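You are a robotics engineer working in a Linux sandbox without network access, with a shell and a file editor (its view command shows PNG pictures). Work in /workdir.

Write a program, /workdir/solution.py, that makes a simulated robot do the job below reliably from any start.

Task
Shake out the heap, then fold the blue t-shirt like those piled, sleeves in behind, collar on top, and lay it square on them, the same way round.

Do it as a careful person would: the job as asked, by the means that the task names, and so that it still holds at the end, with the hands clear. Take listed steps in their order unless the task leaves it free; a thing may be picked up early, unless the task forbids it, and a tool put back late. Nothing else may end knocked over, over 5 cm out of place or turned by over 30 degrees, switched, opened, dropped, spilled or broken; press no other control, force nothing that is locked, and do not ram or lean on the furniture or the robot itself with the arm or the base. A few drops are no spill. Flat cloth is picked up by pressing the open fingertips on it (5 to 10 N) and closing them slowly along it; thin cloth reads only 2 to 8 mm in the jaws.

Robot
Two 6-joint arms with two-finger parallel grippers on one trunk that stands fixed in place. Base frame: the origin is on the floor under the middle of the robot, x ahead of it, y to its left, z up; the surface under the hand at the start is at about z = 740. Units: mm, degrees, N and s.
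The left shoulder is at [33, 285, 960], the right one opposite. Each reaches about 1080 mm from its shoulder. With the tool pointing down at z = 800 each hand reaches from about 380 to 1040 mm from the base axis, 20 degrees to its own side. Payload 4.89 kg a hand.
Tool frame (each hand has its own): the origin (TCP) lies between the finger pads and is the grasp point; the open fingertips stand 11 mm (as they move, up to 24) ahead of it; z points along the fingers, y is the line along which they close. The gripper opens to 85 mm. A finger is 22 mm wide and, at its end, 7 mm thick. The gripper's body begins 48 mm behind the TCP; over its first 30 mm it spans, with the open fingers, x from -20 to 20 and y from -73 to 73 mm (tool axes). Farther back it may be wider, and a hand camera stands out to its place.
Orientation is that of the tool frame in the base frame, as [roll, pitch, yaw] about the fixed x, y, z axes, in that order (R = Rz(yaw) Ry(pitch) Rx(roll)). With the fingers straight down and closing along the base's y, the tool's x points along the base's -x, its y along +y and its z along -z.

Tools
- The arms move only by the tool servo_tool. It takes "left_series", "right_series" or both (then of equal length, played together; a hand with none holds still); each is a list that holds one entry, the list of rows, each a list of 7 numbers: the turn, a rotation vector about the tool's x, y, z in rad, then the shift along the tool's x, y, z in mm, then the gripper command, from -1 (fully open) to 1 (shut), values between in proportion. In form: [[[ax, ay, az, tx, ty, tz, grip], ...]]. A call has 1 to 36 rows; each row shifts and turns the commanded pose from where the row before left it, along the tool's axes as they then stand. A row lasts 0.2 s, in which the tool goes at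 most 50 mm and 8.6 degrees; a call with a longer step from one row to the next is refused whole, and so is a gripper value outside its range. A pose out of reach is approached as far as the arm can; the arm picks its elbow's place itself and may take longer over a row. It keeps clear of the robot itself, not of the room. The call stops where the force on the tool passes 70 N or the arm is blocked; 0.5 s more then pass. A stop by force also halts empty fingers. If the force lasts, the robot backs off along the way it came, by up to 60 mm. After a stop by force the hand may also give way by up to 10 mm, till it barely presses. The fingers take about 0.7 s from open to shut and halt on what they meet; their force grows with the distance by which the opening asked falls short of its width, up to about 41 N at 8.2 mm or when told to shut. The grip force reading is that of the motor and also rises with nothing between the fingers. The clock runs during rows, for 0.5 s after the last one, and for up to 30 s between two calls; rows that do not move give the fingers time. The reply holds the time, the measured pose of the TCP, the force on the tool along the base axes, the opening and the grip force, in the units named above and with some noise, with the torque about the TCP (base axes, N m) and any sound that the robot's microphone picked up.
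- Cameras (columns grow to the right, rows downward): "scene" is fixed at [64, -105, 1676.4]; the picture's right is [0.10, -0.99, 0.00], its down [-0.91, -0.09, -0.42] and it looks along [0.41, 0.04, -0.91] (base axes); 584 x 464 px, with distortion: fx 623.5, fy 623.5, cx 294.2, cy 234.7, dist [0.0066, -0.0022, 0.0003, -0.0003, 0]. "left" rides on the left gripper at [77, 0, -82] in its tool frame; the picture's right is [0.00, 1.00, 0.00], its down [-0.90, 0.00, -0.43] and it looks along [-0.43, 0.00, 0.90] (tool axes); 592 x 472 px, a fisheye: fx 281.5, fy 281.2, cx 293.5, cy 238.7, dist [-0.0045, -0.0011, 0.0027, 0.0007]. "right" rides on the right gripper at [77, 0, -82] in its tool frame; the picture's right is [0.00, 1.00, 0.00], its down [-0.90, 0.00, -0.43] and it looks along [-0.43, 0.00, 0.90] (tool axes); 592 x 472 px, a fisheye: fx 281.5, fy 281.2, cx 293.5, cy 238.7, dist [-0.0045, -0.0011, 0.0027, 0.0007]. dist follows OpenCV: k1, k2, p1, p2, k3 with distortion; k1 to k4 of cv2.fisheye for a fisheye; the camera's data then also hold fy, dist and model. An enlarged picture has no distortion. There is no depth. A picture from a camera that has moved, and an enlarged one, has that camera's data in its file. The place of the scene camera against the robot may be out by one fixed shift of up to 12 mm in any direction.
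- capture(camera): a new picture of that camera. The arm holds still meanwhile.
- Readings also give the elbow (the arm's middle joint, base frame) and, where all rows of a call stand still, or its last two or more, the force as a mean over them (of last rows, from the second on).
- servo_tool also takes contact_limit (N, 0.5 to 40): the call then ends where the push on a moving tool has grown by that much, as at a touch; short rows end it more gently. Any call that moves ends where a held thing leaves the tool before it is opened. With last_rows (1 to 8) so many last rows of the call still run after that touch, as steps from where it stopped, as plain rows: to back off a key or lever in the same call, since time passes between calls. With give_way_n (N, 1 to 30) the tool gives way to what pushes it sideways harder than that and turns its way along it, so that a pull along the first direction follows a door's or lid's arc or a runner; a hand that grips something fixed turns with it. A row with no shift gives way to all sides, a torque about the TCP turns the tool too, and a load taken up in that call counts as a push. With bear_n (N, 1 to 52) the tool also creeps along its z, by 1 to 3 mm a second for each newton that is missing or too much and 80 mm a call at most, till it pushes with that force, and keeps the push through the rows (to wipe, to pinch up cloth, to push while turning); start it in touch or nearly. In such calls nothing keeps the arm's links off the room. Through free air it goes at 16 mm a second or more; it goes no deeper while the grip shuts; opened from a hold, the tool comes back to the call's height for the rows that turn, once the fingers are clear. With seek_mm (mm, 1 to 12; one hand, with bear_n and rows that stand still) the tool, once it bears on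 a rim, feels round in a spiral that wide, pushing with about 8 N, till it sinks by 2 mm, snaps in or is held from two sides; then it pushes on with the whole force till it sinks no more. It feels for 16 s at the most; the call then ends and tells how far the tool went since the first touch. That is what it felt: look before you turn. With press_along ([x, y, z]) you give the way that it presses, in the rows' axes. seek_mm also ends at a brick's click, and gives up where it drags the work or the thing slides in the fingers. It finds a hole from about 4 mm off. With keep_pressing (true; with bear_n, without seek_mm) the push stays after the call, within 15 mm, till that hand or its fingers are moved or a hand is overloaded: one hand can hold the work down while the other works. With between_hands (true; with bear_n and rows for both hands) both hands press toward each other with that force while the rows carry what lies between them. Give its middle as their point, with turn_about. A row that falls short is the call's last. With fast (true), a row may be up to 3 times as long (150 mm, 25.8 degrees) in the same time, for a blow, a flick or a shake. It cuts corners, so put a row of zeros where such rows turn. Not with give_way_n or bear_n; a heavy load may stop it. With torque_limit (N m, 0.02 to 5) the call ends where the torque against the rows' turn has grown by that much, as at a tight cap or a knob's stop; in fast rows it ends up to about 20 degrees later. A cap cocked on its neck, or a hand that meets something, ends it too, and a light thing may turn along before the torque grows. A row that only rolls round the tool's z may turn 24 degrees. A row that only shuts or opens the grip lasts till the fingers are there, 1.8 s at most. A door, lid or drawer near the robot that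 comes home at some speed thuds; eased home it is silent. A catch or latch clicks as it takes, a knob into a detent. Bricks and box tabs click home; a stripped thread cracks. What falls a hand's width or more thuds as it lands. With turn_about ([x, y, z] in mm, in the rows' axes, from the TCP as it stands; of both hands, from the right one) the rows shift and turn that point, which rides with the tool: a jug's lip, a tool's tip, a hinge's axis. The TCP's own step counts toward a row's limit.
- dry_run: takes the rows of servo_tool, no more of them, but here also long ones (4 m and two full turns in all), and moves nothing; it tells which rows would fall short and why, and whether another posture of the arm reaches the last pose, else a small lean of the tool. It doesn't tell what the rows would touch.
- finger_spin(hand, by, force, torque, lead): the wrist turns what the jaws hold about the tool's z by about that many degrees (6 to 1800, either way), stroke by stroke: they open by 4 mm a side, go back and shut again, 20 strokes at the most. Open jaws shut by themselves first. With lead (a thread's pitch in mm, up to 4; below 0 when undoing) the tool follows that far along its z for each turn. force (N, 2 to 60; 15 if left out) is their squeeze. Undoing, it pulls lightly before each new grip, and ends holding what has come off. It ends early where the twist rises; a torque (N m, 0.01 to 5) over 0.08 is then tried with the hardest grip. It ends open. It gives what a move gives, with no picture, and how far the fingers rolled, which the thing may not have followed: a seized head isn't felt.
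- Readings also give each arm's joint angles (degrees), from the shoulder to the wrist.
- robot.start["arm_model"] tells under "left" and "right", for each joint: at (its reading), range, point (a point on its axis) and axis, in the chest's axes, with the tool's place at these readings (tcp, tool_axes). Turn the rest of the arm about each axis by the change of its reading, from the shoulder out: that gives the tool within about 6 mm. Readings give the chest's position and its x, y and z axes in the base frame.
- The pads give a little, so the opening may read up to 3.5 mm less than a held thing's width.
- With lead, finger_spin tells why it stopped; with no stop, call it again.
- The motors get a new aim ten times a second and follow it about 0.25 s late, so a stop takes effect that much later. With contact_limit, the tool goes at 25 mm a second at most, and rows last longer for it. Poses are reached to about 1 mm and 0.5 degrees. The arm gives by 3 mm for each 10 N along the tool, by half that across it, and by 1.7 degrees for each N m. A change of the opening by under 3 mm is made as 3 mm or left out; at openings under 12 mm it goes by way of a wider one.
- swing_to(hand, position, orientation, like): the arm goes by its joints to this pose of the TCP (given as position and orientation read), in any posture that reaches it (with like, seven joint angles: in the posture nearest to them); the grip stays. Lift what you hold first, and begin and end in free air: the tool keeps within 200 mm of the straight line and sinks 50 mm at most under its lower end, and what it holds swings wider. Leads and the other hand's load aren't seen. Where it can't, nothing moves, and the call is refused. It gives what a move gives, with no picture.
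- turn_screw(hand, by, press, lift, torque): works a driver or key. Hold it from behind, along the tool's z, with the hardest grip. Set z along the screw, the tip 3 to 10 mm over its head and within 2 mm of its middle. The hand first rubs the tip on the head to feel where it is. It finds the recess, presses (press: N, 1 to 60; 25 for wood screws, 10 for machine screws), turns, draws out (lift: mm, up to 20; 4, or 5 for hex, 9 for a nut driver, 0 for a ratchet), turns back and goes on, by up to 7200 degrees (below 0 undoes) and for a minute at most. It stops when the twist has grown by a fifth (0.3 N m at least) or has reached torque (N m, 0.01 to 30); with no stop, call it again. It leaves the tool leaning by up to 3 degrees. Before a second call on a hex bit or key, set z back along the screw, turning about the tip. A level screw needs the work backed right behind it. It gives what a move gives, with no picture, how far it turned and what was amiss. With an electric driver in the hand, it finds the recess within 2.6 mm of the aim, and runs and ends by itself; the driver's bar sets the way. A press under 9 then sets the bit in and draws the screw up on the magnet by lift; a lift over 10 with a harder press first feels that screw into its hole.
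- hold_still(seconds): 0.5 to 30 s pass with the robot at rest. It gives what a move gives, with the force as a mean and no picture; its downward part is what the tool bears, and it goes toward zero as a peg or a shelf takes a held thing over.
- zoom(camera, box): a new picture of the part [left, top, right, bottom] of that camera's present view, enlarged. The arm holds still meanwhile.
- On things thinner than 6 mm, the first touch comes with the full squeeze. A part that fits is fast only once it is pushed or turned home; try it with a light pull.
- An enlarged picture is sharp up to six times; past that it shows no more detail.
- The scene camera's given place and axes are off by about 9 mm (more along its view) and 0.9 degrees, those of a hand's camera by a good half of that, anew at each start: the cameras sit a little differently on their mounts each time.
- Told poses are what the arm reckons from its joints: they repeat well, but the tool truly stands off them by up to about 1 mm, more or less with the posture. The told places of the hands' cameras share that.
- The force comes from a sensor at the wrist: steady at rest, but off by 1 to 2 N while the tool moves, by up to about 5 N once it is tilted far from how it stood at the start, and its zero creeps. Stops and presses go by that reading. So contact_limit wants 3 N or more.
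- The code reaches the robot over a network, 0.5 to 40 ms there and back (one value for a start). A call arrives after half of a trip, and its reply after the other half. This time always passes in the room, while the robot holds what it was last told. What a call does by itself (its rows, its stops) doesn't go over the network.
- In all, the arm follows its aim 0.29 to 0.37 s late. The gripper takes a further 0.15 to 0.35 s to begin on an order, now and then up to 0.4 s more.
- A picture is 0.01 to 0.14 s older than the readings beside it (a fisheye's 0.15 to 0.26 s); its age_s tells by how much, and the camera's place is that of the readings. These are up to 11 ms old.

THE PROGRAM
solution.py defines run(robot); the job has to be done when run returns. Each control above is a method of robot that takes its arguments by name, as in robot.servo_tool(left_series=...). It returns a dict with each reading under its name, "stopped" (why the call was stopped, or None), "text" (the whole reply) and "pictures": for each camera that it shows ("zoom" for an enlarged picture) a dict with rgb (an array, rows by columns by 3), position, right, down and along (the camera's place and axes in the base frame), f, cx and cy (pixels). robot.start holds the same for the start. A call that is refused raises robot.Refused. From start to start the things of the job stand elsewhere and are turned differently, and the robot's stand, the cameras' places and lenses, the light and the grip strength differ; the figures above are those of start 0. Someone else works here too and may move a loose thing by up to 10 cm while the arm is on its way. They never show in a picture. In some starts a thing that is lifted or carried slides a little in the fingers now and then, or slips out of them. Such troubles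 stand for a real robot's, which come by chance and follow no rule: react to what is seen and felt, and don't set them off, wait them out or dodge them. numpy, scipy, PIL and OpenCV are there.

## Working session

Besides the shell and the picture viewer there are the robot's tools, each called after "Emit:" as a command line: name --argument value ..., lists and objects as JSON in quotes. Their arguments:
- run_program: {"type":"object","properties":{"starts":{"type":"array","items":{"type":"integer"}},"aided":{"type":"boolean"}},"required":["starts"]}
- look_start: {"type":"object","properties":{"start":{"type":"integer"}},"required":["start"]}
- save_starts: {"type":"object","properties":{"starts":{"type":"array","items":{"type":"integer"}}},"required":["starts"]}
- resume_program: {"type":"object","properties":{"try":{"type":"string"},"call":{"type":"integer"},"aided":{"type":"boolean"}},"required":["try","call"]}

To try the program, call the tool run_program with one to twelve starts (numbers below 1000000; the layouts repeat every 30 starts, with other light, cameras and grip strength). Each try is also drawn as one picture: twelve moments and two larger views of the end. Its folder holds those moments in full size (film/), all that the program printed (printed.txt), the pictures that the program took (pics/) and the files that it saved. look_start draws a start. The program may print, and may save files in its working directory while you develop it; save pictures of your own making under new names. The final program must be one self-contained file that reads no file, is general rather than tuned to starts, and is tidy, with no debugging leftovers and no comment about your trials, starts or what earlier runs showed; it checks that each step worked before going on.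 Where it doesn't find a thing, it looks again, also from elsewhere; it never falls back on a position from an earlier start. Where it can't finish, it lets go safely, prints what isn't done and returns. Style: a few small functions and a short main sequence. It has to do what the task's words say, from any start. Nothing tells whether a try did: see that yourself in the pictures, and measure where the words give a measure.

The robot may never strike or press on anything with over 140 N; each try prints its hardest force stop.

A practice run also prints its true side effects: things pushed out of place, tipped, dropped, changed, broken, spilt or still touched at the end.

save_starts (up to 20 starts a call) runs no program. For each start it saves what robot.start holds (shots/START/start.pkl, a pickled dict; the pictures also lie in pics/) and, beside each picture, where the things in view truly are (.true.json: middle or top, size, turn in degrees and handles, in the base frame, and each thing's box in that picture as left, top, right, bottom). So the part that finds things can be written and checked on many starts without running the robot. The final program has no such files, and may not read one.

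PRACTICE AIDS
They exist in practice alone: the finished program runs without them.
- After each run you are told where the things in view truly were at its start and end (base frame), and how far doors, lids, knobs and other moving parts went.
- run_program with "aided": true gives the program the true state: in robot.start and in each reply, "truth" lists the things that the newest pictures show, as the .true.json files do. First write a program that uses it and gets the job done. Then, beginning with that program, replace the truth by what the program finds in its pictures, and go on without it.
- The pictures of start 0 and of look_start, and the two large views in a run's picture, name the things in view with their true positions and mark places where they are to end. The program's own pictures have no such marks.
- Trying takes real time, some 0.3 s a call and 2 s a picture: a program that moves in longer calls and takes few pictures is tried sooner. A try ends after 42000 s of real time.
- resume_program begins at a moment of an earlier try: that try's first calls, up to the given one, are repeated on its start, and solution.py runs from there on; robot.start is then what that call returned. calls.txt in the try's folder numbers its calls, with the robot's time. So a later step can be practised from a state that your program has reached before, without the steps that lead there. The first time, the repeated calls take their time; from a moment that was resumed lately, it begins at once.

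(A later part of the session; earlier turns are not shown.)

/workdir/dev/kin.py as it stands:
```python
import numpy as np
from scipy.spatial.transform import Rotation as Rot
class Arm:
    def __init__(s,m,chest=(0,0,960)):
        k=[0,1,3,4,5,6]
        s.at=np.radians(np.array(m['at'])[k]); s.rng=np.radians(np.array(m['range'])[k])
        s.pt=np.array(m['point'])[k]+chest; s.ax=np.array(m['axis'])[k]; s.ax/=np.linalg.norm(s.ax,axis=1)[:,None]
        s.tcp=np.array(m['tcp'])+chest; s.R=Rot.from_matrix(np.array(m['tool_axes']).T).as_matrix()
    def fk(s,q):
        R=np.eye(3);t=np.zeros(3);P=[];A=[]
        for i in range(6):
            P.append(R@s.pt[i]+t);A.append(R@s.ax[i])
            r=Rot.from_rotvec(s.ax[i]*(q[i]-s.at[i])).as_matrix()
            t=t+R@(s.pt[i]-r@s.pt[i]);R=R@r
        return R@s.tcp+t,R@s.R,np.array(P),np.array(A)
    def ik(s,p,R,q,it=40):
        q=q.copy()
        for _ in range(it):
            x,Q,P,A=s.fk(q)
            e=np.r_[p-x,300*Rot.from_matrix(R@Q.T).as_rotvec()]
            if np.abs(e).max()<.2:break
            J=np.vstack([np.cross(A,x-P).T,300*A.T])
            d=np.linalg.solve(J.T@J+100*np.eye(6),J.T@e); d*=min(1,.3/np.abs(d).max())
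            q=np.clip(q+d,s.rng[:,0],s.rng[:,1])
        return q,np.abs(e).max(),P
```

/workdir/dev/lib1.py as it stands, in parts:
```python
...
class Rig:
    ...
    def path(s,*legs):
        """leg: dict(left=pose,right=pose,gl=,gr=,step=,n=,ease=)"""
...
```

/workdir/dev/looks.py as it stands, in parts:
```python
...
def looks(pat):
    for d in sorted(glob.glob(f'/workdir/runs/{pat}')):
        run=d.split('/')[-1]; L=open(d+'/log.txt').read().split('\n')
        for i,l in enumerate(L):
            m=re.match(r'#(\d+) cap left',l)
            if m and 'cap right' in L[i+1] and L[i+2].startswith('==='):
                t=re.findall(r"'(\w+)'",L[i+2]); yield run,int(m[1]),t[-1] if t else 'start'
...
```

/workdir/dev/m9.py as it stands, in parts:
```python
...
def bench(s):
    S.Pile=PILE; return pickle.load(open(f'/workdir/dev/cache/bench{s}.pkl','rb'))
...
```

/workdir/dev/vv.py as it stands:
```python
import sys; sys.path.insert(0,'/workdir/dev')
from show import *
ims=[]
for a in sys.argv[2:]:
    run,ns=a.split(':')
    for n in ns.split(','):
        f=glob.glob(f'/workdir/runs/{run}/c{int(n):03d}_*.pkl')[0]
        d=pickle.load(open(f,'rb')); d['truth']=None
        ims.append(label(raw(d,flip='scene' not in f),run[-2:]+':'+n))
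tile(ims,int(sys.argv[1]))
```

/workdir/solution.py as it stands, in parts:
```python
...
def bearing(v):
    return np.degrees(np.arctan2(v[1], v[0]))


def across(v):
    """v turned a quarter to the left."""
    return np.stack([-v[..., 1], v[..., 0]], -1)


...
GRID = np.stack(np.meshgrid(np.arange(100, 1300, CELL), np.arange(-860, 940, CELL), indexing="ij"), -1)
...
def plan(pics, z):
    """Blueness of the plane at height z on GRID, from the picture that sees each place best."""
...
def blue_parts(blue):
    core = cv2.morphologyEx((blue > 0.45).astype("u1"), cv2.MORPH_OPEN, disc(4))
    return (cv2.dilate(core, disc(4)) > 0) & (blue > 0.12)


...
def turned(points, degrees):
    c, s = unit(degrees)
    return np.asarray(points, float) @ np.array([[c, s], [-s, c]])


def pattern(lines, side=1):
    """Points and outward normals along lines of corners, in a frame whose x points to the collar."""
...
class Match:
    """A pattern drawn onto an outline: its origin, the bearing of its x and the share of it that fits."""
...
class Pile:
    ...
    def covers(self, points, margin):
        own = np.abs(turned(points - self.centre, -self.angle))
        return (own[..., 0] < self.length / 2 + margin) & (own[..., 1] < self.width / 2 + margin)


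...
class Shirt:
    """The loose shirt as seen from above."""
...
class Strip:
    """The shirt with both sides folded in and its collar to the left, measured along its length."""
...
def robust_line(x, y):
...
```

View /workdir/out/m.png

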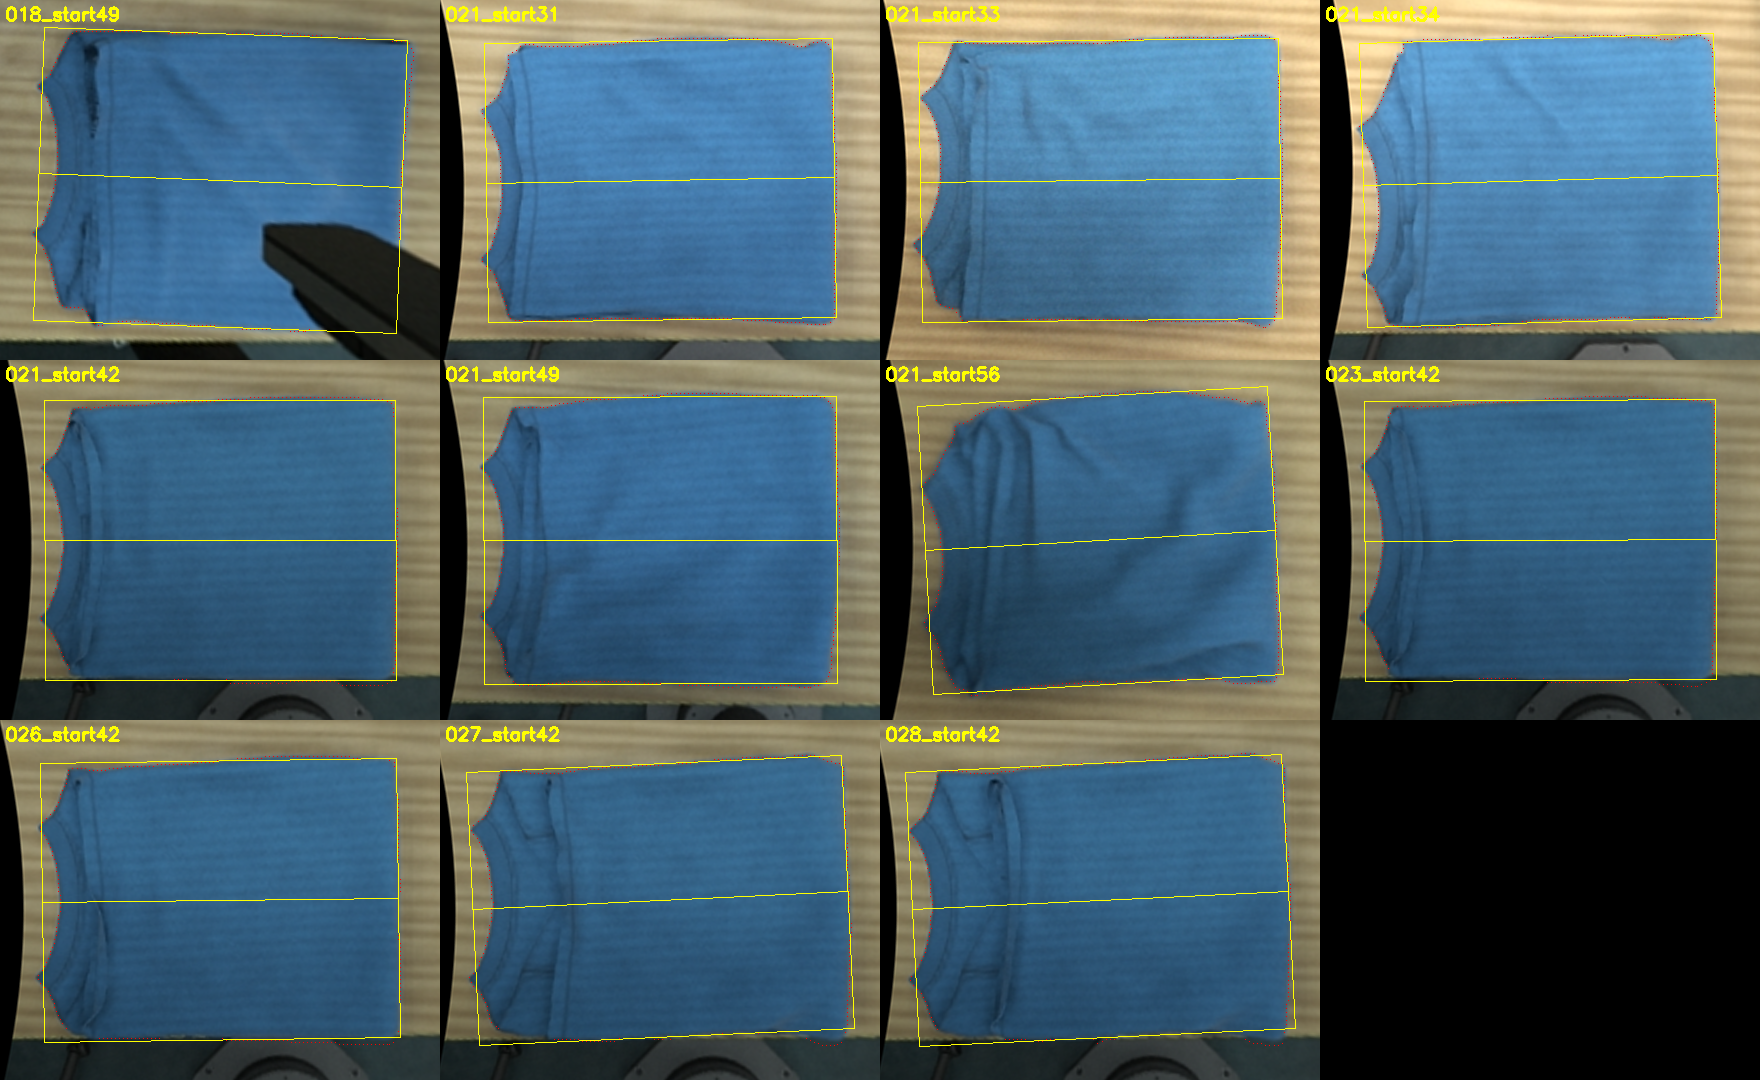

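```bash
cd /workdir; cat > dev/t11.py <<'E'
import sys,os,re; sys.path[:0]=['/workdir','/workdir/dev']; os.chdir('/tmp/w')
import solution as S, numpy as np, looks as L, cv2, glob
for d in sorted(sum([glob.glob('/workdir/runs/'+p) for p in sys.argv[1:]],[])):
    run=d.split('/')[-1]; lines=open(d+'/log.txt').read().split('\n')
    for i,l in enumerate(lines):
        if not l.startswith('strip'): continue
        v=[float(a) for a in re.findall(r'-?\d+\.?\d*',l)]
        if v[3]>450: continue
        n=int(re.findall(r'#(\d+) cap left',"\n".join(lines[:i]))[-1]); D=L.pic(run,n); pic=dict(D['pic'])
        b=L.bench('021_start42' if 'cap right' in lines[3] and len(lines)<90 else run)
        sh=S.Shirt([pic],b,S.TABLE+10); s=S.Strip(sh)
        A=np.arange(80,100,.25); P=sh.points
        area=[np.prod(np.diff(np.percentile(S.turned(P,-a),[.5,99.5],axis=0),axis=0)) for a in A]
        shape=[np.vstack(a) for a in zip(*[S.pattern([[(0,20),(40,18),(76,0),(132,28)]],k) for k in (1,-1)])]
        m=S.Match(sh.edge,shape,s.collar+S.turned(shape[0].mean(0),S.bearing(s.up)),S.bearing(s.up))
        pts,nor=sh.edge; on=(nor@s.up<-.8)&(np.abs((pts-s.collar)@S.across(s.up))<115)&((s.collar-pts)@s.up>100)
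        k=S.robust_line(pts[on,0],pts[on,1])[0]
        print(run,'sides %.1f box %.1f collar %.1f (%.2f) fold %.1f'%(S.bearing(s.up),A[np.argmin(area)],m.angle,m.share,90+np.degrees(np.arctan(k))),'origin',S.turned(m.origin-s.collar,-S.bearing(s.up)).round(1))
E
python dev/t11.py '018_start49' '021*' '022*' '023*' '024*' '026*' '027*' '028*'; python dev/vv.py 2 021_start42:76,77 2>&1 | tail -1; sed -n 100,150p runs/021_start42/log.txt
```

```text
018_start49 sides 87.9 box 87.8 collar 87.7 (1.00) fold 85.5 origin [  1.6 -12.8]
021_start31 sides 90.8 box 90.0 collar 89.8 (1.00) fold 90.8 origin [2.8 4. ]
021_start33 sides 90.8 box 90.8 collar 86.6 (1.00) fold 89.8 origin [ -0.1 -10.8]
021_start34 sides 91.6 box 91.5 collar 91.1 (1.00) fold 91.2 origin [ 1.9 20.3]
021_start42 sides 90.1 box 89.2 collar 89.5 (1.00) fold 90.0 origin [1.2 2.8]
021_start49 sides 90.1 box 90.0 collar 89.6 (1.00) fold 89.6 origin [0.7 1.5]
021_start56 sides 93.2 box 92.5 collar 90.2 (1.00) fold 92.3 origin [1.7 7.9]
022_start42 sides 90.9 box 90.0 collar 90.8 (0.93) fold 90.4 origin [ 2.3 -3.4]
023_start42 sides 90.2 box 90.0 collar 89.4 (1.00) fold 89.4 origin [2.1 1. ]
024_start42 sides 90.6 box 90.0 collar 89.6 (1.00) fold 90.4 origin [1.1 1. ]
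026_start42 sides 90.8 box 91.5 collar 89.3 (1.00) fold 90.8 origin [2.  0.3]
027_start42 sides 92.7 box 90.0 collar 89.0 (1.00) fold 91.7 origin [-0.4 -4.6]
028_start42 sides 92.8 box 90.0 collar 89.7 (1.00) fold 91.3 origin [ 0.2 -4.1]
IndexError: list index out of range
#66 rows 8 t=136.1 (+3.8) real 95 |l [ 695  457 1103] F[ 0.1 -0.1  0.2] w85.2 |r [ 695   16 1102] F[-0.2  0.8 -0.8] w85.2 
#67 cap left
#68 cap right [[754, -62, 742], [509, -47, 755], [616, 482, 750], [888, 466, 741]] [535.0, 598.0, 742.0] 0.74
=== look ['survey', 'heap', 'tip', 'ends', 'side', 'side', 'near side'] extent 747.7 area 263836
flank -1 score 0.95 share 1.0 [535.1 618.2] 90.9 corner 1.0 True letters 0.0
flank 1 score 0.46 share 0.37 [402.1 -24.6] 243.28 corner 1.0 True letters 0.0
crease [135.2 142. ] 6.08
far side {'left': array([870. , 437.5]), 'right': array([748., -48.])}
#69 rows 7 t=139.7 (+3.6) real 14 |l [870 436 779] F[-0.4  0.2  0.3] w50.4 |r [748 -49 780] F[ 0.4  0.4 -0.6] w50.0 
#70 rows 3 t=140.9 (+1.2) real 43 |l [870 437 764] F[-0.5 -0.3  5. ] w50.4 |r [749 -48 763] F[-0.4  0.2  4.8] w50.4 
press left 736.7 4.7 right 736.7 5.4
#71 rows 10 t=144.1 (+3.2) real 184 |l [846 438 767] F[ 1.4 -2.1 10.6] w3.6 |r [724 -48 767] F[ 2.9  1.5 10.5] w5.2 
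#72 rows 14 t=147.7 (+3.6) real 210 |l [491 443 776] F[0.9 0.  1.3] w3.6 |r [597 -45 774] F[0.2 1.2 0.6] w5.2 
#73 rows 9 t=150.8 (+3.1) real 125 |l [ 693  456 1103] F[-0.9  0.2 -0.4] w85.2 |r [ 692   14 1104] F[-0.1  1.7 -0.7] w85.2 
#74 cap left
#75 cap right [[559, -51, 750], [509, -47, 755], [612, 480, 751], [455, 468, 762]] [531.0, 599.0, 742.0] 0.49
=== look ['survey', 'heap', 'tip', 'ends', 'side', 'side', 'near side', 'far side'] extent 711.69 area 177296
strip [531.9 617.5] 89.62 len 678.05 w [264.4 271.9] bulge 5.26 skew 1.55 letters 0
neat True
half {'left': array([633.4, -46.3]), 'right': array([421.6, -42.9])}
#76 rows 10 t=153.7 (+2.9) real 27 |l [639 -47 781] F[-0.2  0.1 -0.5] w46.4 |r [419 -44 781] F[ 0.4  1.2 -0.1] w46.0 
#77 rows 3 t=154.9 (+1.2) real 42 |l [636 -46 766] F[-0.6  0.2  6.2] w46.8 |r [421 -42 766] F[-0.7  0.7  6.3] w46.4 
press left 739.1 6.7 right 739.1 6.4
#78 rows 9 t=157.3 (+2.4) real 261 |l [635 -24 768] F[-2.7 -1.9 12.4] w4.4 |r [421 -20 768] F[-1.9 -2.2 14.9] w6.0 
#79 rows 9 t=159.7 (+2.4) real 246 |l [ 638  -38 1034] F[-1.  -0.3 -0.4] w4.0 |r [ 416  -36 1034] F[ 0.7  0.4 -0.6] w6.0 
collar due [529.9 320. ] held 639.05 hang 276.05
#80 cap left
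#81 cap right [[570, -38, 1030], [483, -23, 1035], [614, 182, 752], [457, 170, 761]] [533.0, 302.0, 742.0] 0.29
collar seen [529.9 323.5]
#82 rows 10 t=162.5 (+2.8) real 150 |l [642 245 783] F[-1.3 -1.2  2.1] w4.0 |r [419 248 783] F[1.6 0.1 1.3] w6.0 
#83 rows 13 t=166.4 (+3.9) real 103 |l [ 694  456 1104] F[-0.2  0.   0. ] w85.2 |r [ 695   14 1102] F[ 0.4  1.1 -0.4] w85.2 
#84 cap left
#85 cap right [[571, 291, 745], [486, 282, 744], [614, 192, 748], [455, 184, 753]] [532.0, 310.0, 742.0] 0.27
=== look ['survey', 'heap', 'tip', 'ends', 'side', 'side', 'near side', 'far side', 'half'] extent 420.48 area 93660
#86 rows 15 t=171.1 (+4.7) real 14 |l [ 530   72 1122] F[-0.5  0.5  0.3] w85.2 |r [ 717 -388 1122] F[ 0.2  0.7 -0.7] w85.2 
#87 cap right [[571, 291, 745], [486, 282, 744], [614, 192, 748], [455, 184, 753]] [532.0, 310.0, 742.0] 0.27
#88 cap left
strip [531.3 326.3] 90.18 len 350.27 w [270.9 289.8] bulge 2.84 skew 0.71 letters 0
neat True
pile [ 716.  -312.3] -5.95 358.04 281.45 pins {'left': array([645.8, 291.1]), 'right': array([417. , 290.4])} hem 20.53 bite 45.0
#89 rows 4 t=173.6 (+2.5) real 5 |l [ 684  329 1015] F[-0.1  0.2 -0.3] w85.2 
#90 rows 12 t=177.5 (+3.9) real 60 |l [647 294 784] F[ 0.  -0.4 -0.2] w45.2 |r [414 290 784] F[0.  0.7 0. ] w45.2 
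#91 rows 3 t=178.7 (+1.2) real 66 |l [647 291 769] F[ 0.5 -0.7  7.3] w46.0 |r [417 290 769] F[-0.7 -0.2  5.7] w45.6 
press left 741.9 7.5 right 741.9 5.7
#92 rows 9 t=181.1 (+2.4) real 168 |l [648 270 771] F[-1.2  2.6 14.6] w4.4 |r [417 270 772] F[-0.1  4.8 12.9] w7.6 
snap pinched
#93 cap left
#94 cap right [[574, 292, 745], [485, 282, 744], [613, 193, 749], [457, 187, 753]] [531.0, 309.0, 742.0] 0.26
#95 rows 16 t=185.0 (+3.9) real 305 |l [ 547 -176 1138] F[ 0.1 -0.6 -0.5] w4.0 |r [ 529 -410 1140] F[-0.2  1.6 -1.5] w4.8 
snap over pile
#96 cap scene
```

```bash
cd /workdir; for s in 31 33 34 42 49 56; do echo == $s; grep -E "^(crease|strip|side|far side|collar|flank -1)" runs/021_start$s/log.txt | cut -c1-150; done; ls runs/021_start42 | head -50
```

```text
== 31
flank -1 score -0.87 share 0.0 [1036.5  226.7] 316.35 corner 0.0 False letters 8.0
flank -1 score -0.76 share 0.53 [819.6 172.8] 334.32 corner 0.0 False letters 0.0
flank -1 score 0.46 share 0.58 [750.6 574.2] 90.8 corner 0.5 False letters 0.0
side {'left': array([619.9, 357.4]), 'right': array([ 988., -116.])} 54
flank -1 score 1.0 share 1.0 [687.6 583.4] 90.97 corner 1.0 True letters 0.0
side {'left': array([864.7, 515.4]), 'right': array([827.5, -65.1])} 0
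flank -1 score 0.96 share 1.0 [636.8 587.2] 89.38 corner 1.0 True letters 1284.0
side {'left': array([771.3, 533.7]), 'right': array([737.4, -75.2])} 0
flank -1 score 0.97 share 1.0 [608.4 573. ] 90.52 corner 1.0 True letters 0.0
crease [133.7 143.9] 3.88
far side {'left': array([942., 390.]), 'right': array([818., -90.])}
strip [609.6 570.7] 89.07 len 680.17 w [270.6 276.1] bulge 3.09 skew 2.01 letters 0
collar due [605.5 320. ] held 642.17 hang 279.17
collar seen [605.7 335. ]
strip [605.8 335.2] 90.86 len 348.86 w [273.4 283.8] bulge 3.64 skew 0.34 letters 0
flank -1 score 0.18 share 0.44 [460.1 -96.6] 127.06 corner 0.0 False letters 0.0
== 33
flank -1 score -0.35 share 0.67 [629.7  -2.7] 224.88 corner 0.21 False letters 0.0
flank -1 score -0.07 share 0.23 [627.6 598.1] 75.07 corner 0.67 False letters 0.0
flank -1 score 0.21 share 0.35 [388.4  15.2] 199.5 corner 0.0 False letters 0.0
side {'left': array([432.3, 322.4]), 'right': array([ 842., -114.])} 54
flank -1 score 0.97 share 1.0 [501.5 571.8] 90.28 corner 1.0 True letters 0.0
side {'left': array([677.9, 503.6]), 'right': array([634. , -79.9])} 0
flank -1 score 0.96 share 1.0 [503.  561.7] 89.2 corner 1.0 True letters 1368.0
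side {'left': array([637.3, 509.8]), 'right': array([ 610.6, -103.1])} 0
flank -1 score 0.96 share 1.0 [471.1 578.5] 88.81 corner 1.0 True letters 0.0
crease [141.9 133.2] 4.12
far side {'left': array([799.2, 385.6]), 'right': array([666., -84.])}
strip [458.6 581.9] 89.88 len 683.05 w [271.8 276.6] bulge 4.0 skew 4.02 letters 0
collar due [458.1 320. ] held 644.55 hang 281.55
collar seen [458.1 340.2]
strip [455.2 348.6] 90.66 len 361.46 w [274.5 285.8] bulge 1.89 skew 1.88 letters 0
== 34
flank -1 score -0.85 share 0.44 [948.6 485.4] 353.94 corner 0.0 False letters 4.0
flank -1 score -0.63 share 0.3 [610.  445.5] 168.99 corner 0.0 False letters 0.0
flank -1 score 0.25 share 0.37 [915.1 580.5] 20.95 corner 0.12 False letters 0.0
side {'left': array([573.1, 473.8]), 'right': array([930.,  10.])} 54
flank -1 score 0.94 share 0.98 [698.9 692.9] 91.57 corner 1.0 True letters 0.0
side {'left': array([876.5, 635.8]), 'right': array([849.1,  44.4])} 0
flank -1 score 0.97 share 1.0 [632.3 674.4] 93.61 corner 1.0 True letters 632.0
side {'left': array([770.1, 634. ]), 'right': array([773.4,  18.4])} 0
flank -1 score 0.97 share 1.0 [641.8 688.5] 91.79 corner 1.0 True letters 0.0
crease [130.  128.2] 5.26
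far side {'left': array([965.6, 508.6]), 'right': array([858.,  30.])}
strip [644.  692.7] 91.05 len 684.2 w [269.9 275.9] bulge 7.04 skew 1.41 letters 0
collar due [650.  364.7] held 647.36 hang 284.36
collar seen [649.8 375.8]
strip [644.5 380.3] 91.66 len 354.41 w [288.1 280.4] bulge 2.6 skew 1.16 letters 0
== 42
flank -1 score -0.7 share 0.51 [940.7 400.4] 349.3 corner 0.0 False letters 0.0
flank -1 score -0.1 share 0.33 [561.4 656. ] 90.85 corner 0.5 False letters 0.0
flank -1 score 0.46 share 0.58 [684.5 575.5] 97.97 corner 0.62 False letters 0.0
side {'left': array([569.3, 336.3]), 'right': array([996., -92.])} 54
flank -1 score 0.95 share 1.0 [633.1 617.8] 88.74 corner 1.0 True letters 0.0
side {'left': array([807.5, 542. ]), 'right': array([737.6, -37.2])} 0
flank -1 score 0.95 share 1.0 [577.9 600.9] 90.42 corner 1.0 True letters 1544.0
side {'left': array([713.3, 551.9]), 'right': array([680.8, -63.6])} 0
flank -1 score 0.95 share 1.0 [535.1 618.2] 90.9 corner 1.0 True letters 0.0
crease [135.2 142. ] 6.08
far side {'left': array([870. , 437.5]), 'right': array([748., -48.])}
strip [531.9 617.5] 89.62 len 678.05 w [264.4 271.9] bulge 5.26 skew 1.55 letters 0
collar due [529.9 320. ] held 639.05 hang 276.05
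collar seen [529.9 323.5]
strip [531.3 326.3] 90.18 len 350.27 w [270.9 289.8] bulge 2.84 skew 0.71 letters 0
== 49
flank -1 score -0.87 share 0.47 [882.2 331.9] 343.2 corner 0.0 False letters 0.0
flank -1 score -0.1 share 0.26 [648.4 577.4] 75.82 corner 0.0 False letters 0.0
flank -1 score 0.19 share 0.35 [419.8  -5.5] 198.91 corner 0.0 False letters 0.0
side {'left': array([463.2, 289.2]), 'right': array([ 886., -128.])} 54
flank -1 score 0.93 share 1.0 [542.2 540.3] 89.78 corner 1.0 True letters 0.0
side {'left': array([718. , 469.6]), 'right': array([ 670. , -103.8])} 0
flank -1 score 0.96 share 1.0 [499.9 551.1] 89.45 corner 1.0 True letters 1424.0
side {'left': array([634.4, 499.9]), 'right': array([ 607.3, -111.8])} 0
flank -1 score 0.98 share 1.0 [463.2 537.9] 90.87 corner 1.0 True letters 0.0
crease [139.7 147.9] 3.3
far side {'left': array([798., 357.]), 'right': array([ 686., -114.])}
strip [453.1 536.8] 90.78 len 678.99 w [271.4 279.6] bulge 3.4 skew 1.19 letters 0
collar due [456.1 320. ] held 640.49 hang 277.49
collar seen [455.6 356.9]
strip [459.5 351.7] 90.27 len 351.57 w [280.7 295. ] bulge 4.41 skew 1.03 letters 0
flank -1 score -0.47 share 0.3 [ 474.3 -435.8] 213.93 corner 0.0 False letters 0.0
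== 56
flank -1 score -0.03 share 0.7 [ 623.5 -171.8] 237.35 corner 0.83 False letters 0.0
flank -1 score 0.09 share 0.72 [589.7 380.4] 61.75 corner 0.58 False letters 0.0
flank -1 score 0.52 share 0.65 [527.2 351.4] 95.65 corner 0.67 False letters 0.0
side {'left': array([381. , 109.9]), 'right': array([ 806., -314.])} 54
flank -1 score 0.97 share 1.0 [517.3 377.5] 82.81 corner 1.0 True letters 0.0
side {'left': array([683.2, 286. ]), 'right': array([ 568.9, -287.6])} 0
flank -1 score 0.91 share 1.0 [483.8 386.8] 91.07 corner 0.92 True letters 1520.0
side {'left': array([619.8, 335.3]), 'right': array([ 605.5, -282. ])} 0
flank -1 score 0.94 share 0.98 [457.2 405. ] 89.94 corner 1.0 True letters 0.0
crease [137.8 136.3] 6.24
far side {'left': array([775. , 214.7]), 'right': array([ 664., -258.])}
strip [449.8 403.7] 90.23 len 678.38 w [265.9 286.1] bulge 8.09 skew 3.8 letters 0
collar due [450.2 320. ] held 638.88 hang 275.88
collar seen [450.1 340.3]
strip [451.9 365.6] 93.32 len 350.75 w [285.2 291.2] bulge 5.74 skew 2.38 letters 0
c002_left.pkl
c003_right.pkl
c006_left.pkl
c008_left.pkl
c011_right.pkl
c013_right.pkl
c014_right.pkl
c016_left.pkl
c017_right.pkl
c022_left.pkl
c023_right.pkl
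c030_left.pkl
c031_right.pkl
c040_left.pkl
c041_right.pkl
c049_left.pkl
c050_right.pkl
c058_left.pkl
c059_right.pkl
c067_left.pkl
c068_right.pkl
c074_left.pkl
c075_right.pkl
c080_left.pkl
c081_right.pkl
c084_left.pkl
c085_right.pkl
c087_right.pkl
c088_left.pkl
c093_left.pkl
c094_right.pkl
c096_scene.pkl
c098_scene.pkl
c099_left.pkl
c100_right.pkl
c102_left.pkl
c103_right.pkl
c105_scene.pkl
c106_left.pkl
c107_right.pkl
c109_scene.pkl
c110_right.pkl
c112_right.pkl
c114_right.pkl
c116_left.pkl
c117_right.pkl
c125_left.pkl
c126_right.pkl
calls.txt
film
```

```bash
cd /workdir; python dev/vv.py 3 021_start42:68,67,85 021_start56:68,14 021_start31:23 2>&1 | tail -3; grep -h -A3 "^press" runs/02[2-8]*42/log.txt | grep "rows" | grep -v "rows 3 " | cut -c1-130; cat dev/m9.py; cat dev/mall.sh
```

```text
    f=glob.glob(f'/workdir/runs/{run}/c{int(n):03d}_*.pkl')[0]
      ~~~~~~~~~~~~~~~~~~~~~~~~~~~~~~~~~~~~~~~~~~~~~~~~~~~~~^^^
IndexError: list index out of range
#8 rows 9 t=174.8 (+2.4) real 129 |l [651  17 772] F[-1.6 -4.5 15. ] w8.0 |r [411  16 770] F[ 2.  -3.6 13.7] w6.8 
#9 rows 11 t=181.1 (+3.4) real 212 |l [644 272 769] F[-1.1  3.6 10.4] w7.2 |r [418 272 770] F[2.5 4.1 9.2] w7.6 
#9 rows 11 t=178.8 (+2.9) real 134 |l [643 273 770] F[-0.5  3.6 12.1] w8.0 |r [418 270 770] F[2.3 5.  9. ] w8.0 
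#9 rows 13 t=178.0 (+3.8) real 231 |l [640 254 771] F[-2.   2.6 12.3] w8.4 |r [417 251 771] F[-0.6  3.  10.8] w8.8 
#12 rows 16 t=185.4 (+4.4) real 271 |l [637 228 772] F[-0.1  1.5  6.5] w10.4 |r [417 216 770] F[2.6 4.  9.4] w9.2 
#9 rows 15 t=179.0 (+4.2) real 245 |l [638 237 772] F[-1.5  3.3  8.9] w8.0 |r [417 226 771] F[ 2.   4.1 11.1] w9.6 
# kinematic check of all handling steps on every layout, with made-up cloth
import sys,os,glob,pickle; sys.path[:0]=['/workdir','/workdir/dev']; os.chdir('/tmp')
import solution as S, numpy as np, types
from mock import Mock
S.press=lambda arms,aims,f:(arms.go(aims),aims)[1]
S.snap=lambda *a:0
S.note=lambda *a:0
S.Arms.holds=lambda s,h,least=0: s.opening[h]==0
NS=types.SimpleNamespace
PILE=S.Pile
def bench(s):
    S.Pile=PILE; return pickle.load(open(f'/workdir/dev/cache/bench{s}.pkl','rb'))
def strip(collar,up,L):
    st=NS(length=L,up=up,collar=collar,widths=np.array([280,280]),place=lambda o,d:collar-d*up+o*S.across(up))
    st.shirt=NS(last_cloth=lambda p,u,i:p+u*(80-i)); return st
def stretch(self,most):
    self.go(self.to(self.centre - S.unit(self.angle) * (self.true-self.span) / 2, span=self.true))
S.Hold.stretch=stretch
rec={}
old=S.let_go
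def let_go(arms,hands,slide,*after,**k):
    rec['p']={h:arms.pose[h][:2].copy() for h in hands}; old(arms,hands,slide,*after,**k)
S.let_go=let_go
oldp=S.pinch
def pinch(arms,spots,*a,**k):
    oldp(arms,spots,*a,**k)
    if V: print('     pinch',{h:(S.np.round(arms.pose[h]).astype(int).tolist(),round(spots[h][1]),round(S.radius(h,spots[h][0]))) for h in spots})
S.pinch=pinch
V='v' in sys.argv[1] if __name__=='__main__' else 0
def say(*a):
    if V: print(*a)
if __name__=='__main__':
  what=sys.argv[1]
  for s in map(int,sys.argv[2:]):
   try:
    b=bench(s); m=Mock(s); m.bench=b; a=S.Arms(S.Logged(m)); a.corner=np.array([b.far,b.left]); print('==',s,b.near,b.far,b.left,round(b.pile.left))
    a.go({h: S.pose(h, (540, 260 * S.SIDE[h]), S.TABLE + 460, 0) for h in S.HANDS}); a.go(S.look_poses(b)); pl=b.pile.left
    P=b.pile; S.Pile=lambda *a:P
    def ends(e): S.spread_by_ends(a,b,NS(tip=lambda h,sc:e[h]),None); say('  ends',{h:p.round() for h,p in rec['p'].items()},m.t); return rec['p']
    if 'h' in what:
        heap=[t for t in m.start['truth'] if 'works' in t['name']][0]
        c=np.mean(np.array(heap['own_corners'])[:,:2],0) if 'own_corners' in heap else None
        a.go({h: S.pose(h, (540, 260 * S.SIDE[h]), S.TABLE + 460, 0) for h in S.HANDS}); a.go(S.aside(b))
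        for yaw in (90,-90): a.go(S.above('left',np.array(heap.get('middle',c))[:2],yaw))
        a.go({'left':S.look_poses(b)['left']})
        for yaw in (-90,90): a.go(S.above('right',P.centre,yaw))
        a.go(S.look_poses(b))
        S.shake_heap(a,b,NS(points=c[None])); say('  heap',c.round(),m.t)
        tipxy=np.array([max(b.near+170,450),pl+170])*.8+.2*rec['p']['left']
        S.shake_by_tip(a,b,NS(tip=lambda h,sc:tipxy,points=((tipxy+rec['p']['left'])/2)[None]),None); say('  tip',tipxy.round(),m.t)
        S.Hold.true=760
        p=ends({'right':rec['p']['left'].copy(),'left':np.array([min(b.far-110,900),b.left-90])})
        p=ends({'right':p['right']-[5,0],'left':p['left']-[250,0]})
        S.Hold.true=650; t=m.t
        q=p['right']*.41+p['left']*.59-[410,0]; q[0]=max(q[0],b.near+22,345)
        S.spread_by_side(a,b,{'right':p['right']-[5,0],'left':q},54); say('   -> side',{h:q.round() for h,q in rec['p'].items()},round(m.t-t,1))
        S.spread_by_side(a,b,{'left':p['left']-[130,0],'right':np.array([max(p['right'][0]-400,b.near+30,350),p['right'][1]+170])}); say('   -> side H',round(m.t-t,1))
    if 'f' in what:
        S.Hold.true=645; t=m.t; xc=max(b.near+48,350); y,sp=S.berth(b,645)
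        S.spread_by_side(a,b,{'left':np.array([xc+300,y+310]),'right':np.array([xc+340,y-310])},0,np.array([-1.,0])); p=rec['p']
        say('   -> near side',{h:q.round() for h,q in p.items()},round(m.t-t,1)); t=m.t
        collar=p['left']+[113,45]; place=lambda o,d:collar-np.stack([o,d],-1)
        F=NS(match=NS(place=place),side=-1,shirt=NS(depth=np.full(S.GRID.shape[:2],50),bench=b),hem_corner=lambda:place(-214,661))
        F.sleeve=lambda:S.Flank.sleeve(F)
        S.fold_far_side(a,b,F,place(np.array([138,138]),np.array([50,650])))
        say('   -> far side',F.sleeve()-collar,round(m.t-t,1)); t=m.t
        def col(start,up): rec['c']=start+200*up; return rec['c']
        S.Shirt=lambda *a:NS(collar=col)
        S.fold_in_half(a,b,strip(collar,S.unit(90),684))
        say('   -> half',rec['c'].round(),round(m.t-t,1)); t=m.t
        a.go(S.above('right', P.centre, -90), S.above('left', rec['c']-[0,180], -90))
        S.lay_on_pile(a,b,strip(rec['c'],S.unit(90),360)); say('   -> pile',round(m.t-t,1))
        a.go(S.above('right',P.centre,90)); a.go({'right': S.pose('right', P.centre + [90, -200], S.TABLE + 170, 90)}); a.go(S.look_poses(b))
        for sh in ((-60, 70), (40, 70), (-60, 0)): S.take_off_pile(a,b,sh)
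   except S.Trouble as e: print('   TROUBLE',e)
cd /workdir; w=$1; shift
(python dev/m9.py $w $(seq 0 14) > /tmp/a.txt 2>&1 &  python dev/m9.py $w $(seq 15 29) > /tmp/b.txt 2>&1; wait); cat /tmp/a.txt /tmp/b.txt | grep -v -e '^   ->' -e '^   sides' -e '^   pile' -e '^  heap' -e '^  tip' -e '^  ends' | awk '/^==/{h=$0;next} /^ flank/{f=$0;next} {if(h)print h; h=""; print f, $0}' | cut -c1-230
```

```bash
cd /workdir; python dev/vv.py 3 021_start42:68,67,85,14,17,23; cat dev/mock.py; cat dev/lay.py | head -40
```

```text
import pickle,sys,json,numpy as np
sys.path.insert(0,'/workdir/dev')
from kin import *
def segdist(a,b,c,d):
    t=np.linspace(0,1,12)[:,None]
    return np.linalg.norm((a+(b-a)*t)[:,None]-(c+(d-c)*t)[None],axis=2).min()
class Mock:
    mock=True
    class Refused(Exception): pass
    def __init__(s,start,truthfn=None):
        s.start=pickle.load(open(f'/workdir/shots/{start}/start.pkl','rb'))
        s.start['truth']=sum([json.load(open(f'/workdir/shots/{start}/pics/000_{c}.true.json'))['things'] for c in('scene','left','right')],[])
        s.arm={h:Arm(s.start['arm_model'][h]) for h in('left','right')}
        s.q={h:s.arm[h].at.copy() for h in s.arm}; s.t=0; s.g={h:-1 for h in s.arm}; s.truthfn=truthfn; s.issues=[]; s.n=0
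    def reply(s):
        r=dict(time=round(s.t,1),stopped=None,text='',pictures={})
        for h in s.arm:
            x,R,_,_=s.arm[h].fk(s.q[h])
            r[h+'_position']=list(x); r[h+'_orientation']=list(Rot.from_matrix(R).as_euler('xyz',degrees=True))
            r[h+'_force']=[0,0,0]; r[h+'_grip_width']=max(4,(1-s.g[h])*42.5); r[h+'_grasp_force']=0
            r[h+'_joint angles']=list(np.degrees(np.insert(s.q[h],2,0)))
        return r
    def caps(s,h):
        x,R,P,A=s.arm[h].fk(s.q[h]); z=R[:,2]; w=55 if s.g[h]<0.5 else 45; o=(P[1]-P[0])/np.linalg.norm(P[1]-P[0])
        return [(P[2],P[3],42),(P[3],P[4],45),(P[4]+(P[4]-P[5])*.4,P[5],45),(P[5]-z*50,x-z*140,45),(x-z*100+R[:,1]*(w-30),x-z*100-R[:,1]*(w-30),35),(x-z*60+R[:,1]*(w-10),x-z*60-R[:,1]*(w-10),18),(x+R@[77,0,-92],x+R@[77,0,-100],22),(x,x-z*50,8),
                (P[1],P[2]+131*o,54),(P[0],P[1]+15*o,62),(P[2],P[2]+140*o,56)]
    def servo_tool(s,left_series=None,right_series=None,fast=False,**kw):
        s.n+=1
        ser={h:v[0] for h,v in(('left',left_series),('right',right_series)) if v}
        T={h:s.arm[h].fk(s.q[h])[:2] for h in ser}; k=3 if fast else 1; bad={}
        N=len(next(iter(ser.values()))); assert N<=36
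        for i in range(N):
            for h in ser:
                r=np.array(ser[h][i]); p,R=T[h]
                if np.linalg.norm(r[3:6])>50*k or np.degrees(np.linalg.norm(r[:3]))>8.6*k: bad[h+' step']=(i,r.round(2).tolist())
                T[h]=p+R@r[3:6],R@Rot.from_rotvec(r[:3]).as_matrix()
                q,e,P=s.arm[h].ik(*T[h],s.q[h])
                if np.degrees(np.abs(q-s.q[h]).max())>40: bad[h+' speed']=(i,np.degrees(q-s.q[h]).round().tolist())
                s.q[h]=q; s.g[h]=r[6]
                if e>2: bad[h+' reach']=(i,round(e),T[h][0].round().tolist(),np.degrees(q).round().tolist())
                low=[min(a[2],b[2])-w for a,b,w in s.caps(h)[:7]]
                if min(low)<745: bad[h+' low']=(i,np.round(low).tolist())
            L,Rr=s.caps('left'),s.caps('right')
            d=min((segdist(a,b,c,e)-w-v,j,k2) for j,(a,b,w) in enumerate(L) for k2,(c,e,v) in enumerate(Rr))
            if d[0]<(50 if max(d[1:])>7 else 42) and d[0]<bad.get('near',(0,(99,)))[1][0]: bad['near']=(i,(round(d[0]),*d[1:]))
            if getattr(s,'bench',None):
                w=max(max(a[1],c[1])+r for a,c,r in L[:7])+15-s.bench.left
                f=max(max(a[0],c[0])+r for a,c,r in L+Rr)-s.bench.far
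                if w>125 and w>bad.get('shelf',(0,0))[1]: bad['shelf']=(i,round(w))
                if f>-12 and f>bad.get('wall',(0,0))[1]: bad['wall']=(i,round(f))
            for h in ser:
                if abs(np.degrees(s.q[h][2]))>152: bad[h+' elbow']=(i,round(np.degrees(s.q[h][2])))
            s.t+=.2
        s.t+=.5
        if bad and not(N<3 and s.issues) and not (N==10 and s.issues and s.issues[-1][0]>=s.n-2): s.issues.append((s.n,bad)); import traceback; print('   !!!',[f.name for f in traceback.extract_stack()[1:-4] if f.name not in('go','play')],bad)
        return s.reply()
    def capture(s,camera):
        s.n+=1
        r=s.reply(); r['pictures']={camera:s.start['pictures'][camera]}
        if s.truthfn: r['truth']=s.truthfn(s,r)
        return r
    def zoom(s,camera,box):
        r=s.capture(camera); r['pictures']['zoom']=r['pictures'][camera]; return r
LAY= {(366, 9): (0, 190, 497.0, -412.0, 17.0), (716, 63): (1, 445, 793.0, -360.0, 17.0), (654, -13): (2, 445, 785.0, -366.0, 13.0), (466, 52): (3, 255, 622.0, -337.0, -13.0), (722, 132): (4, 490, 753.0, -200.0, 9.0), (662, 38): (5, 390, 685.0, -319.0, 11.0), (679, 63): (6, 440, 713.0, -365.0, 9.0), (436, 23): (7, 190, 502.0, -410.0, -12.0), (456, 23): (8, 300, 636.0, -359.0, 14.0), (538, 156): (9, 350, 652.0, -205.0, 2.0), (604, 39): (10, 390, 724.0, -276.0, 19.0), (418, 34): (11, 190, 548.0, -408.0, 19.0), (628, 112): (12, 380, 719.0, -312.0, -6.0), (545, 34): (13, 280, 631.0, -276.0, -1.0), (676, 209): (14, 445, 817.0, -107.0, -1.0), (395, -168): (15, 195, 532.0, -537.0, 5.0), (714, 80): (16, 445, 742.0, -363.0, 11.0), (403, -110): (17, 195, 559.0, -408.0, 2.0), (462, -51): (18, 200, 521.0, -439.0, -3.0), (534, -61): (19, 305, 656.0, -354.0, -9.0), (524, -74): (20, 295, 633.0, -411.0, 7.0), (488, 72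): (21, 250, 500.0, -349.0, -6.0), (480, -94): (22, 250, 601.0, -406.0, 19.0), (536, -70): (23, 290, 658.0, -343.0, -9.0), (402, -159): (24, 200, 459.0, -433.0, 11.0), (556, 79): (25, 350, 680.0, -337.0, 13.0), (356, -78): (26, 200, 430.0, -522.0, -3.0), (441, -71): (27, 245, 540.0, -422.0, -5.0), (457, -47): (28, 170, 549.0, -411.0, -16.0), (478, 27): (29, 300, 562.0, -308.0, 5.0)}
```

View /workdir/out/m.png

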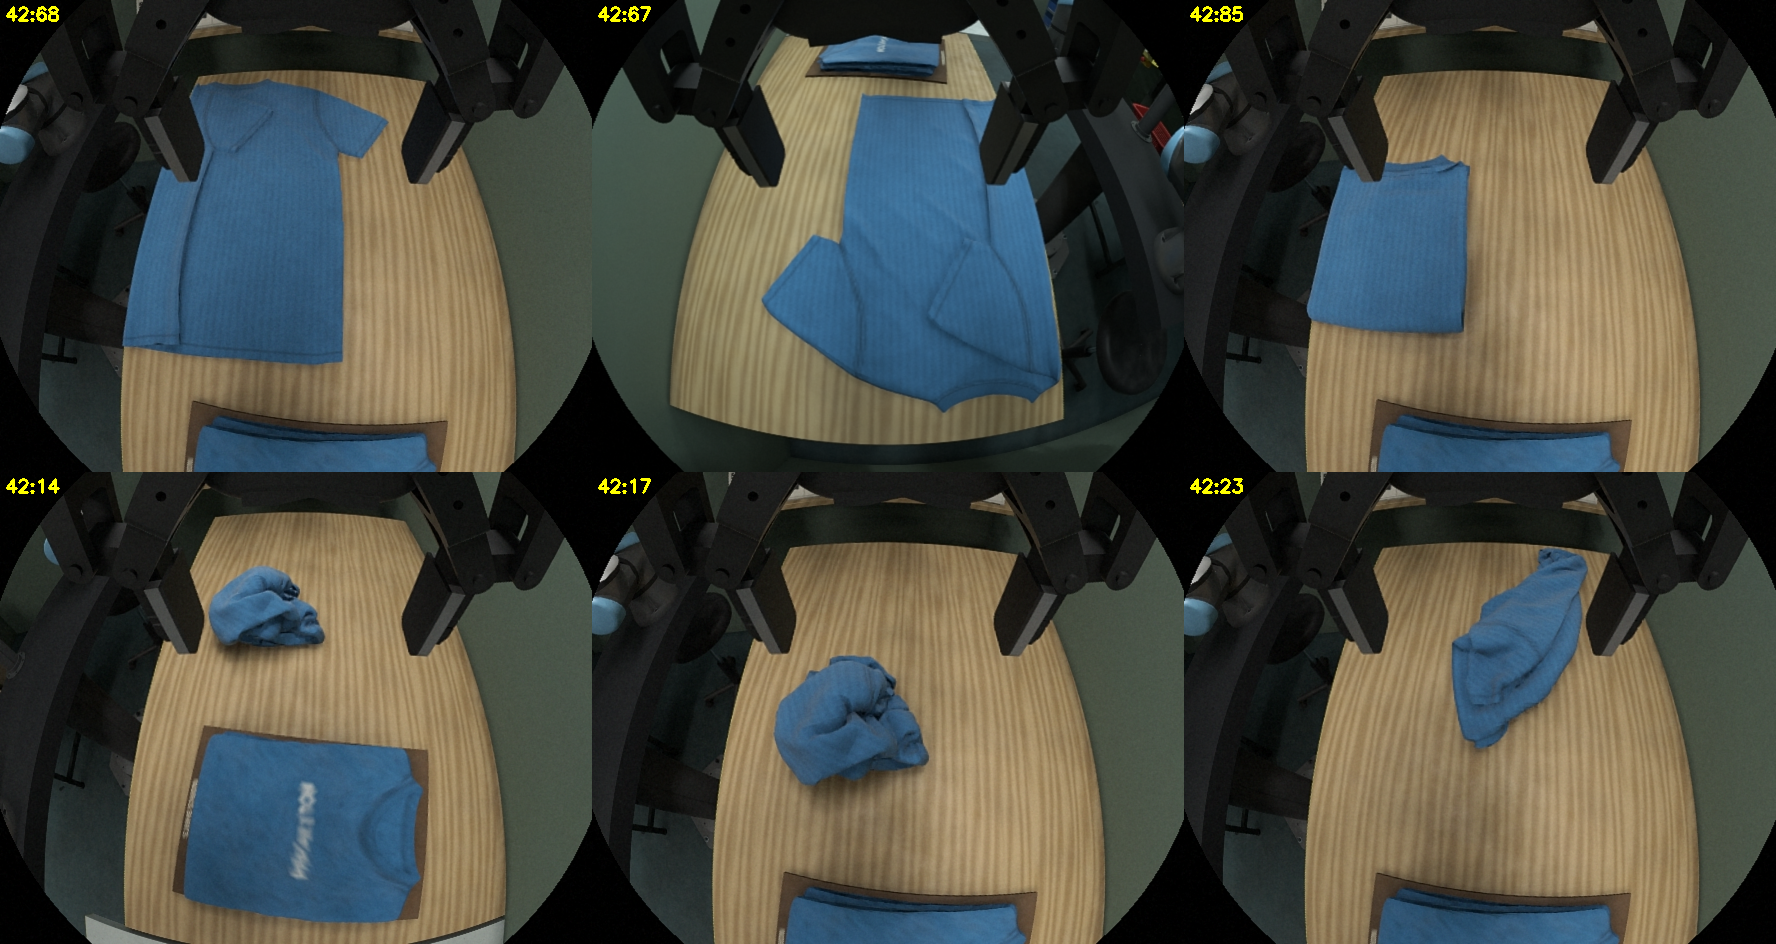

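```bash
cd /workdir; cat > dev/t12.py <<'E'
import sys,os,re; sys.path[:0]=['/workdir','/workdir/dev']; os.chdir('/tmp/w')
import solution as S, numpy as np, looks as L, glob, itertools
for run,g in itertools.groupby(list(L.looks('01[6-9]*'))+list(L.looks('02[01]*')),key=lambda x:x[0]):
    g=list(g); b=L.bench(run); out=[]
    for _,n,last in (g[0],g[min(1,len(g)-1)],g[min(len(g)-1,7)]):
        blue=S.plan([L.pic(run,n+1)['pic']],S.TABLE+39); P=S.GRID[S.blue_parts(blue)&b.pile.covers(S.GRID,30)]
        own=S.turned(P-b.pile.centre,-b.pile.angle); own=own[own[:,1]>90]
        out.append(np.percentile(own,[2,98],axis=0).T.ravel()[[0,1,3]].round() if len(own) else None)
    print(run,*out)
E
python dev/t12.py
```

```text
016_start30 [-138.  161.  147.] [-136.  164.  149.] [-136.  163.  148.]
016_start31 [-113.  164.  147.] [-119.  166.  149.] [-106.  164.  147.]
016_start33 [-160.  141.  145.] [-160.  141.  145.] [-160.  141.  145.]
016_start34 [-152.  159.  156.] [-151.  160.  156.] [-152.  160.  157.]
016_start39 [-147.  167.  152.] [-151.  162.  149.] [-151.  162.  150.]
016_start42 [-154.  162.  145.] [-154.  162.  145.] [-155.  159.  146.]
016_start44 [-158.  142.  150.] [-158.  142.  149.] [-165.  132.  150.]
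016_start45 [-159.  171.  158.] [-158.  170.  158.] [-158.  171.  159.]
016_start49 [-186.  157.  166.] [-154.  158.  145.] [-154.  159.  145.]
016_start52 [-128.  165.  145.] [-135.  160.  144.] [-137.  157.  146.]
016_start54 [-154.  162.  159.] [-154.  165.  155.] [-158.  159.  152.]
016_start56 [-160.  159.  141.] [-160.  159.  140.] [-165.  155.  140.]
017_start33 [-160.  140.  145.] [-160.  140.  145.] [-161.  139.  145.]
017_start39 [-148.  166.  153.] [-151.  163.  150.] [-149.  164.  150.]
017_start42 [-154.  162.  144.] [-154.  162.  145.] [-153.  162.  144.]
017_start49 [-186.  158.  166.] [-154.  158.  146.] [-153.  158.  146.]
017_start54 [-156.  161.  159.] [-158.  161.  153.] [-157.  161.  154.]
017_start56 [-164.  157.  146.] [-165.  157.  145.] [-164.  158.  146.]
018_start33 [-160.  140.  146.] [-160.  140.  144.] [-159.  141.  146.]
018_start34 [-151.  163.  160.] [-150.  163.  160.] [-143.  172.  164.]
018_start39 [-151.  163.  150.] [-152.  162.  149.] [-150.  163.  150.]
018_start42 [-154.  161.  144.] [-153.  162.  144.] [-153.  162.  144.]
018_start49 [-184.  157.  166.] [-154.  158.  146.] [-154.  158.  146.]
018_start56 [-164.  158.  146.] [-164.  158.  146.] [-164.  158.  146.]
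021_start31 [-107.  163.  147.] [-87. 163. 147.] [-113.  164.  148.]
021_start33 [-160.  141.  144.] [-160.  142.  144.] [-159.  142.  144.]
021_start34 [-146.  164.  161.] [-147.  163.  161.] [-147.  163.  162.]
021_start42 [-154.  162.  147.] [-155.  161.  145.] [-154.  161.  146.]
021_start49 [-185.  157.  166.] [-155.  157.  147.] [-154.  158.  146.]
021_start56 [-164.  158.  145.] [-163.  159.  146.] [-164.  158.  145.]
```

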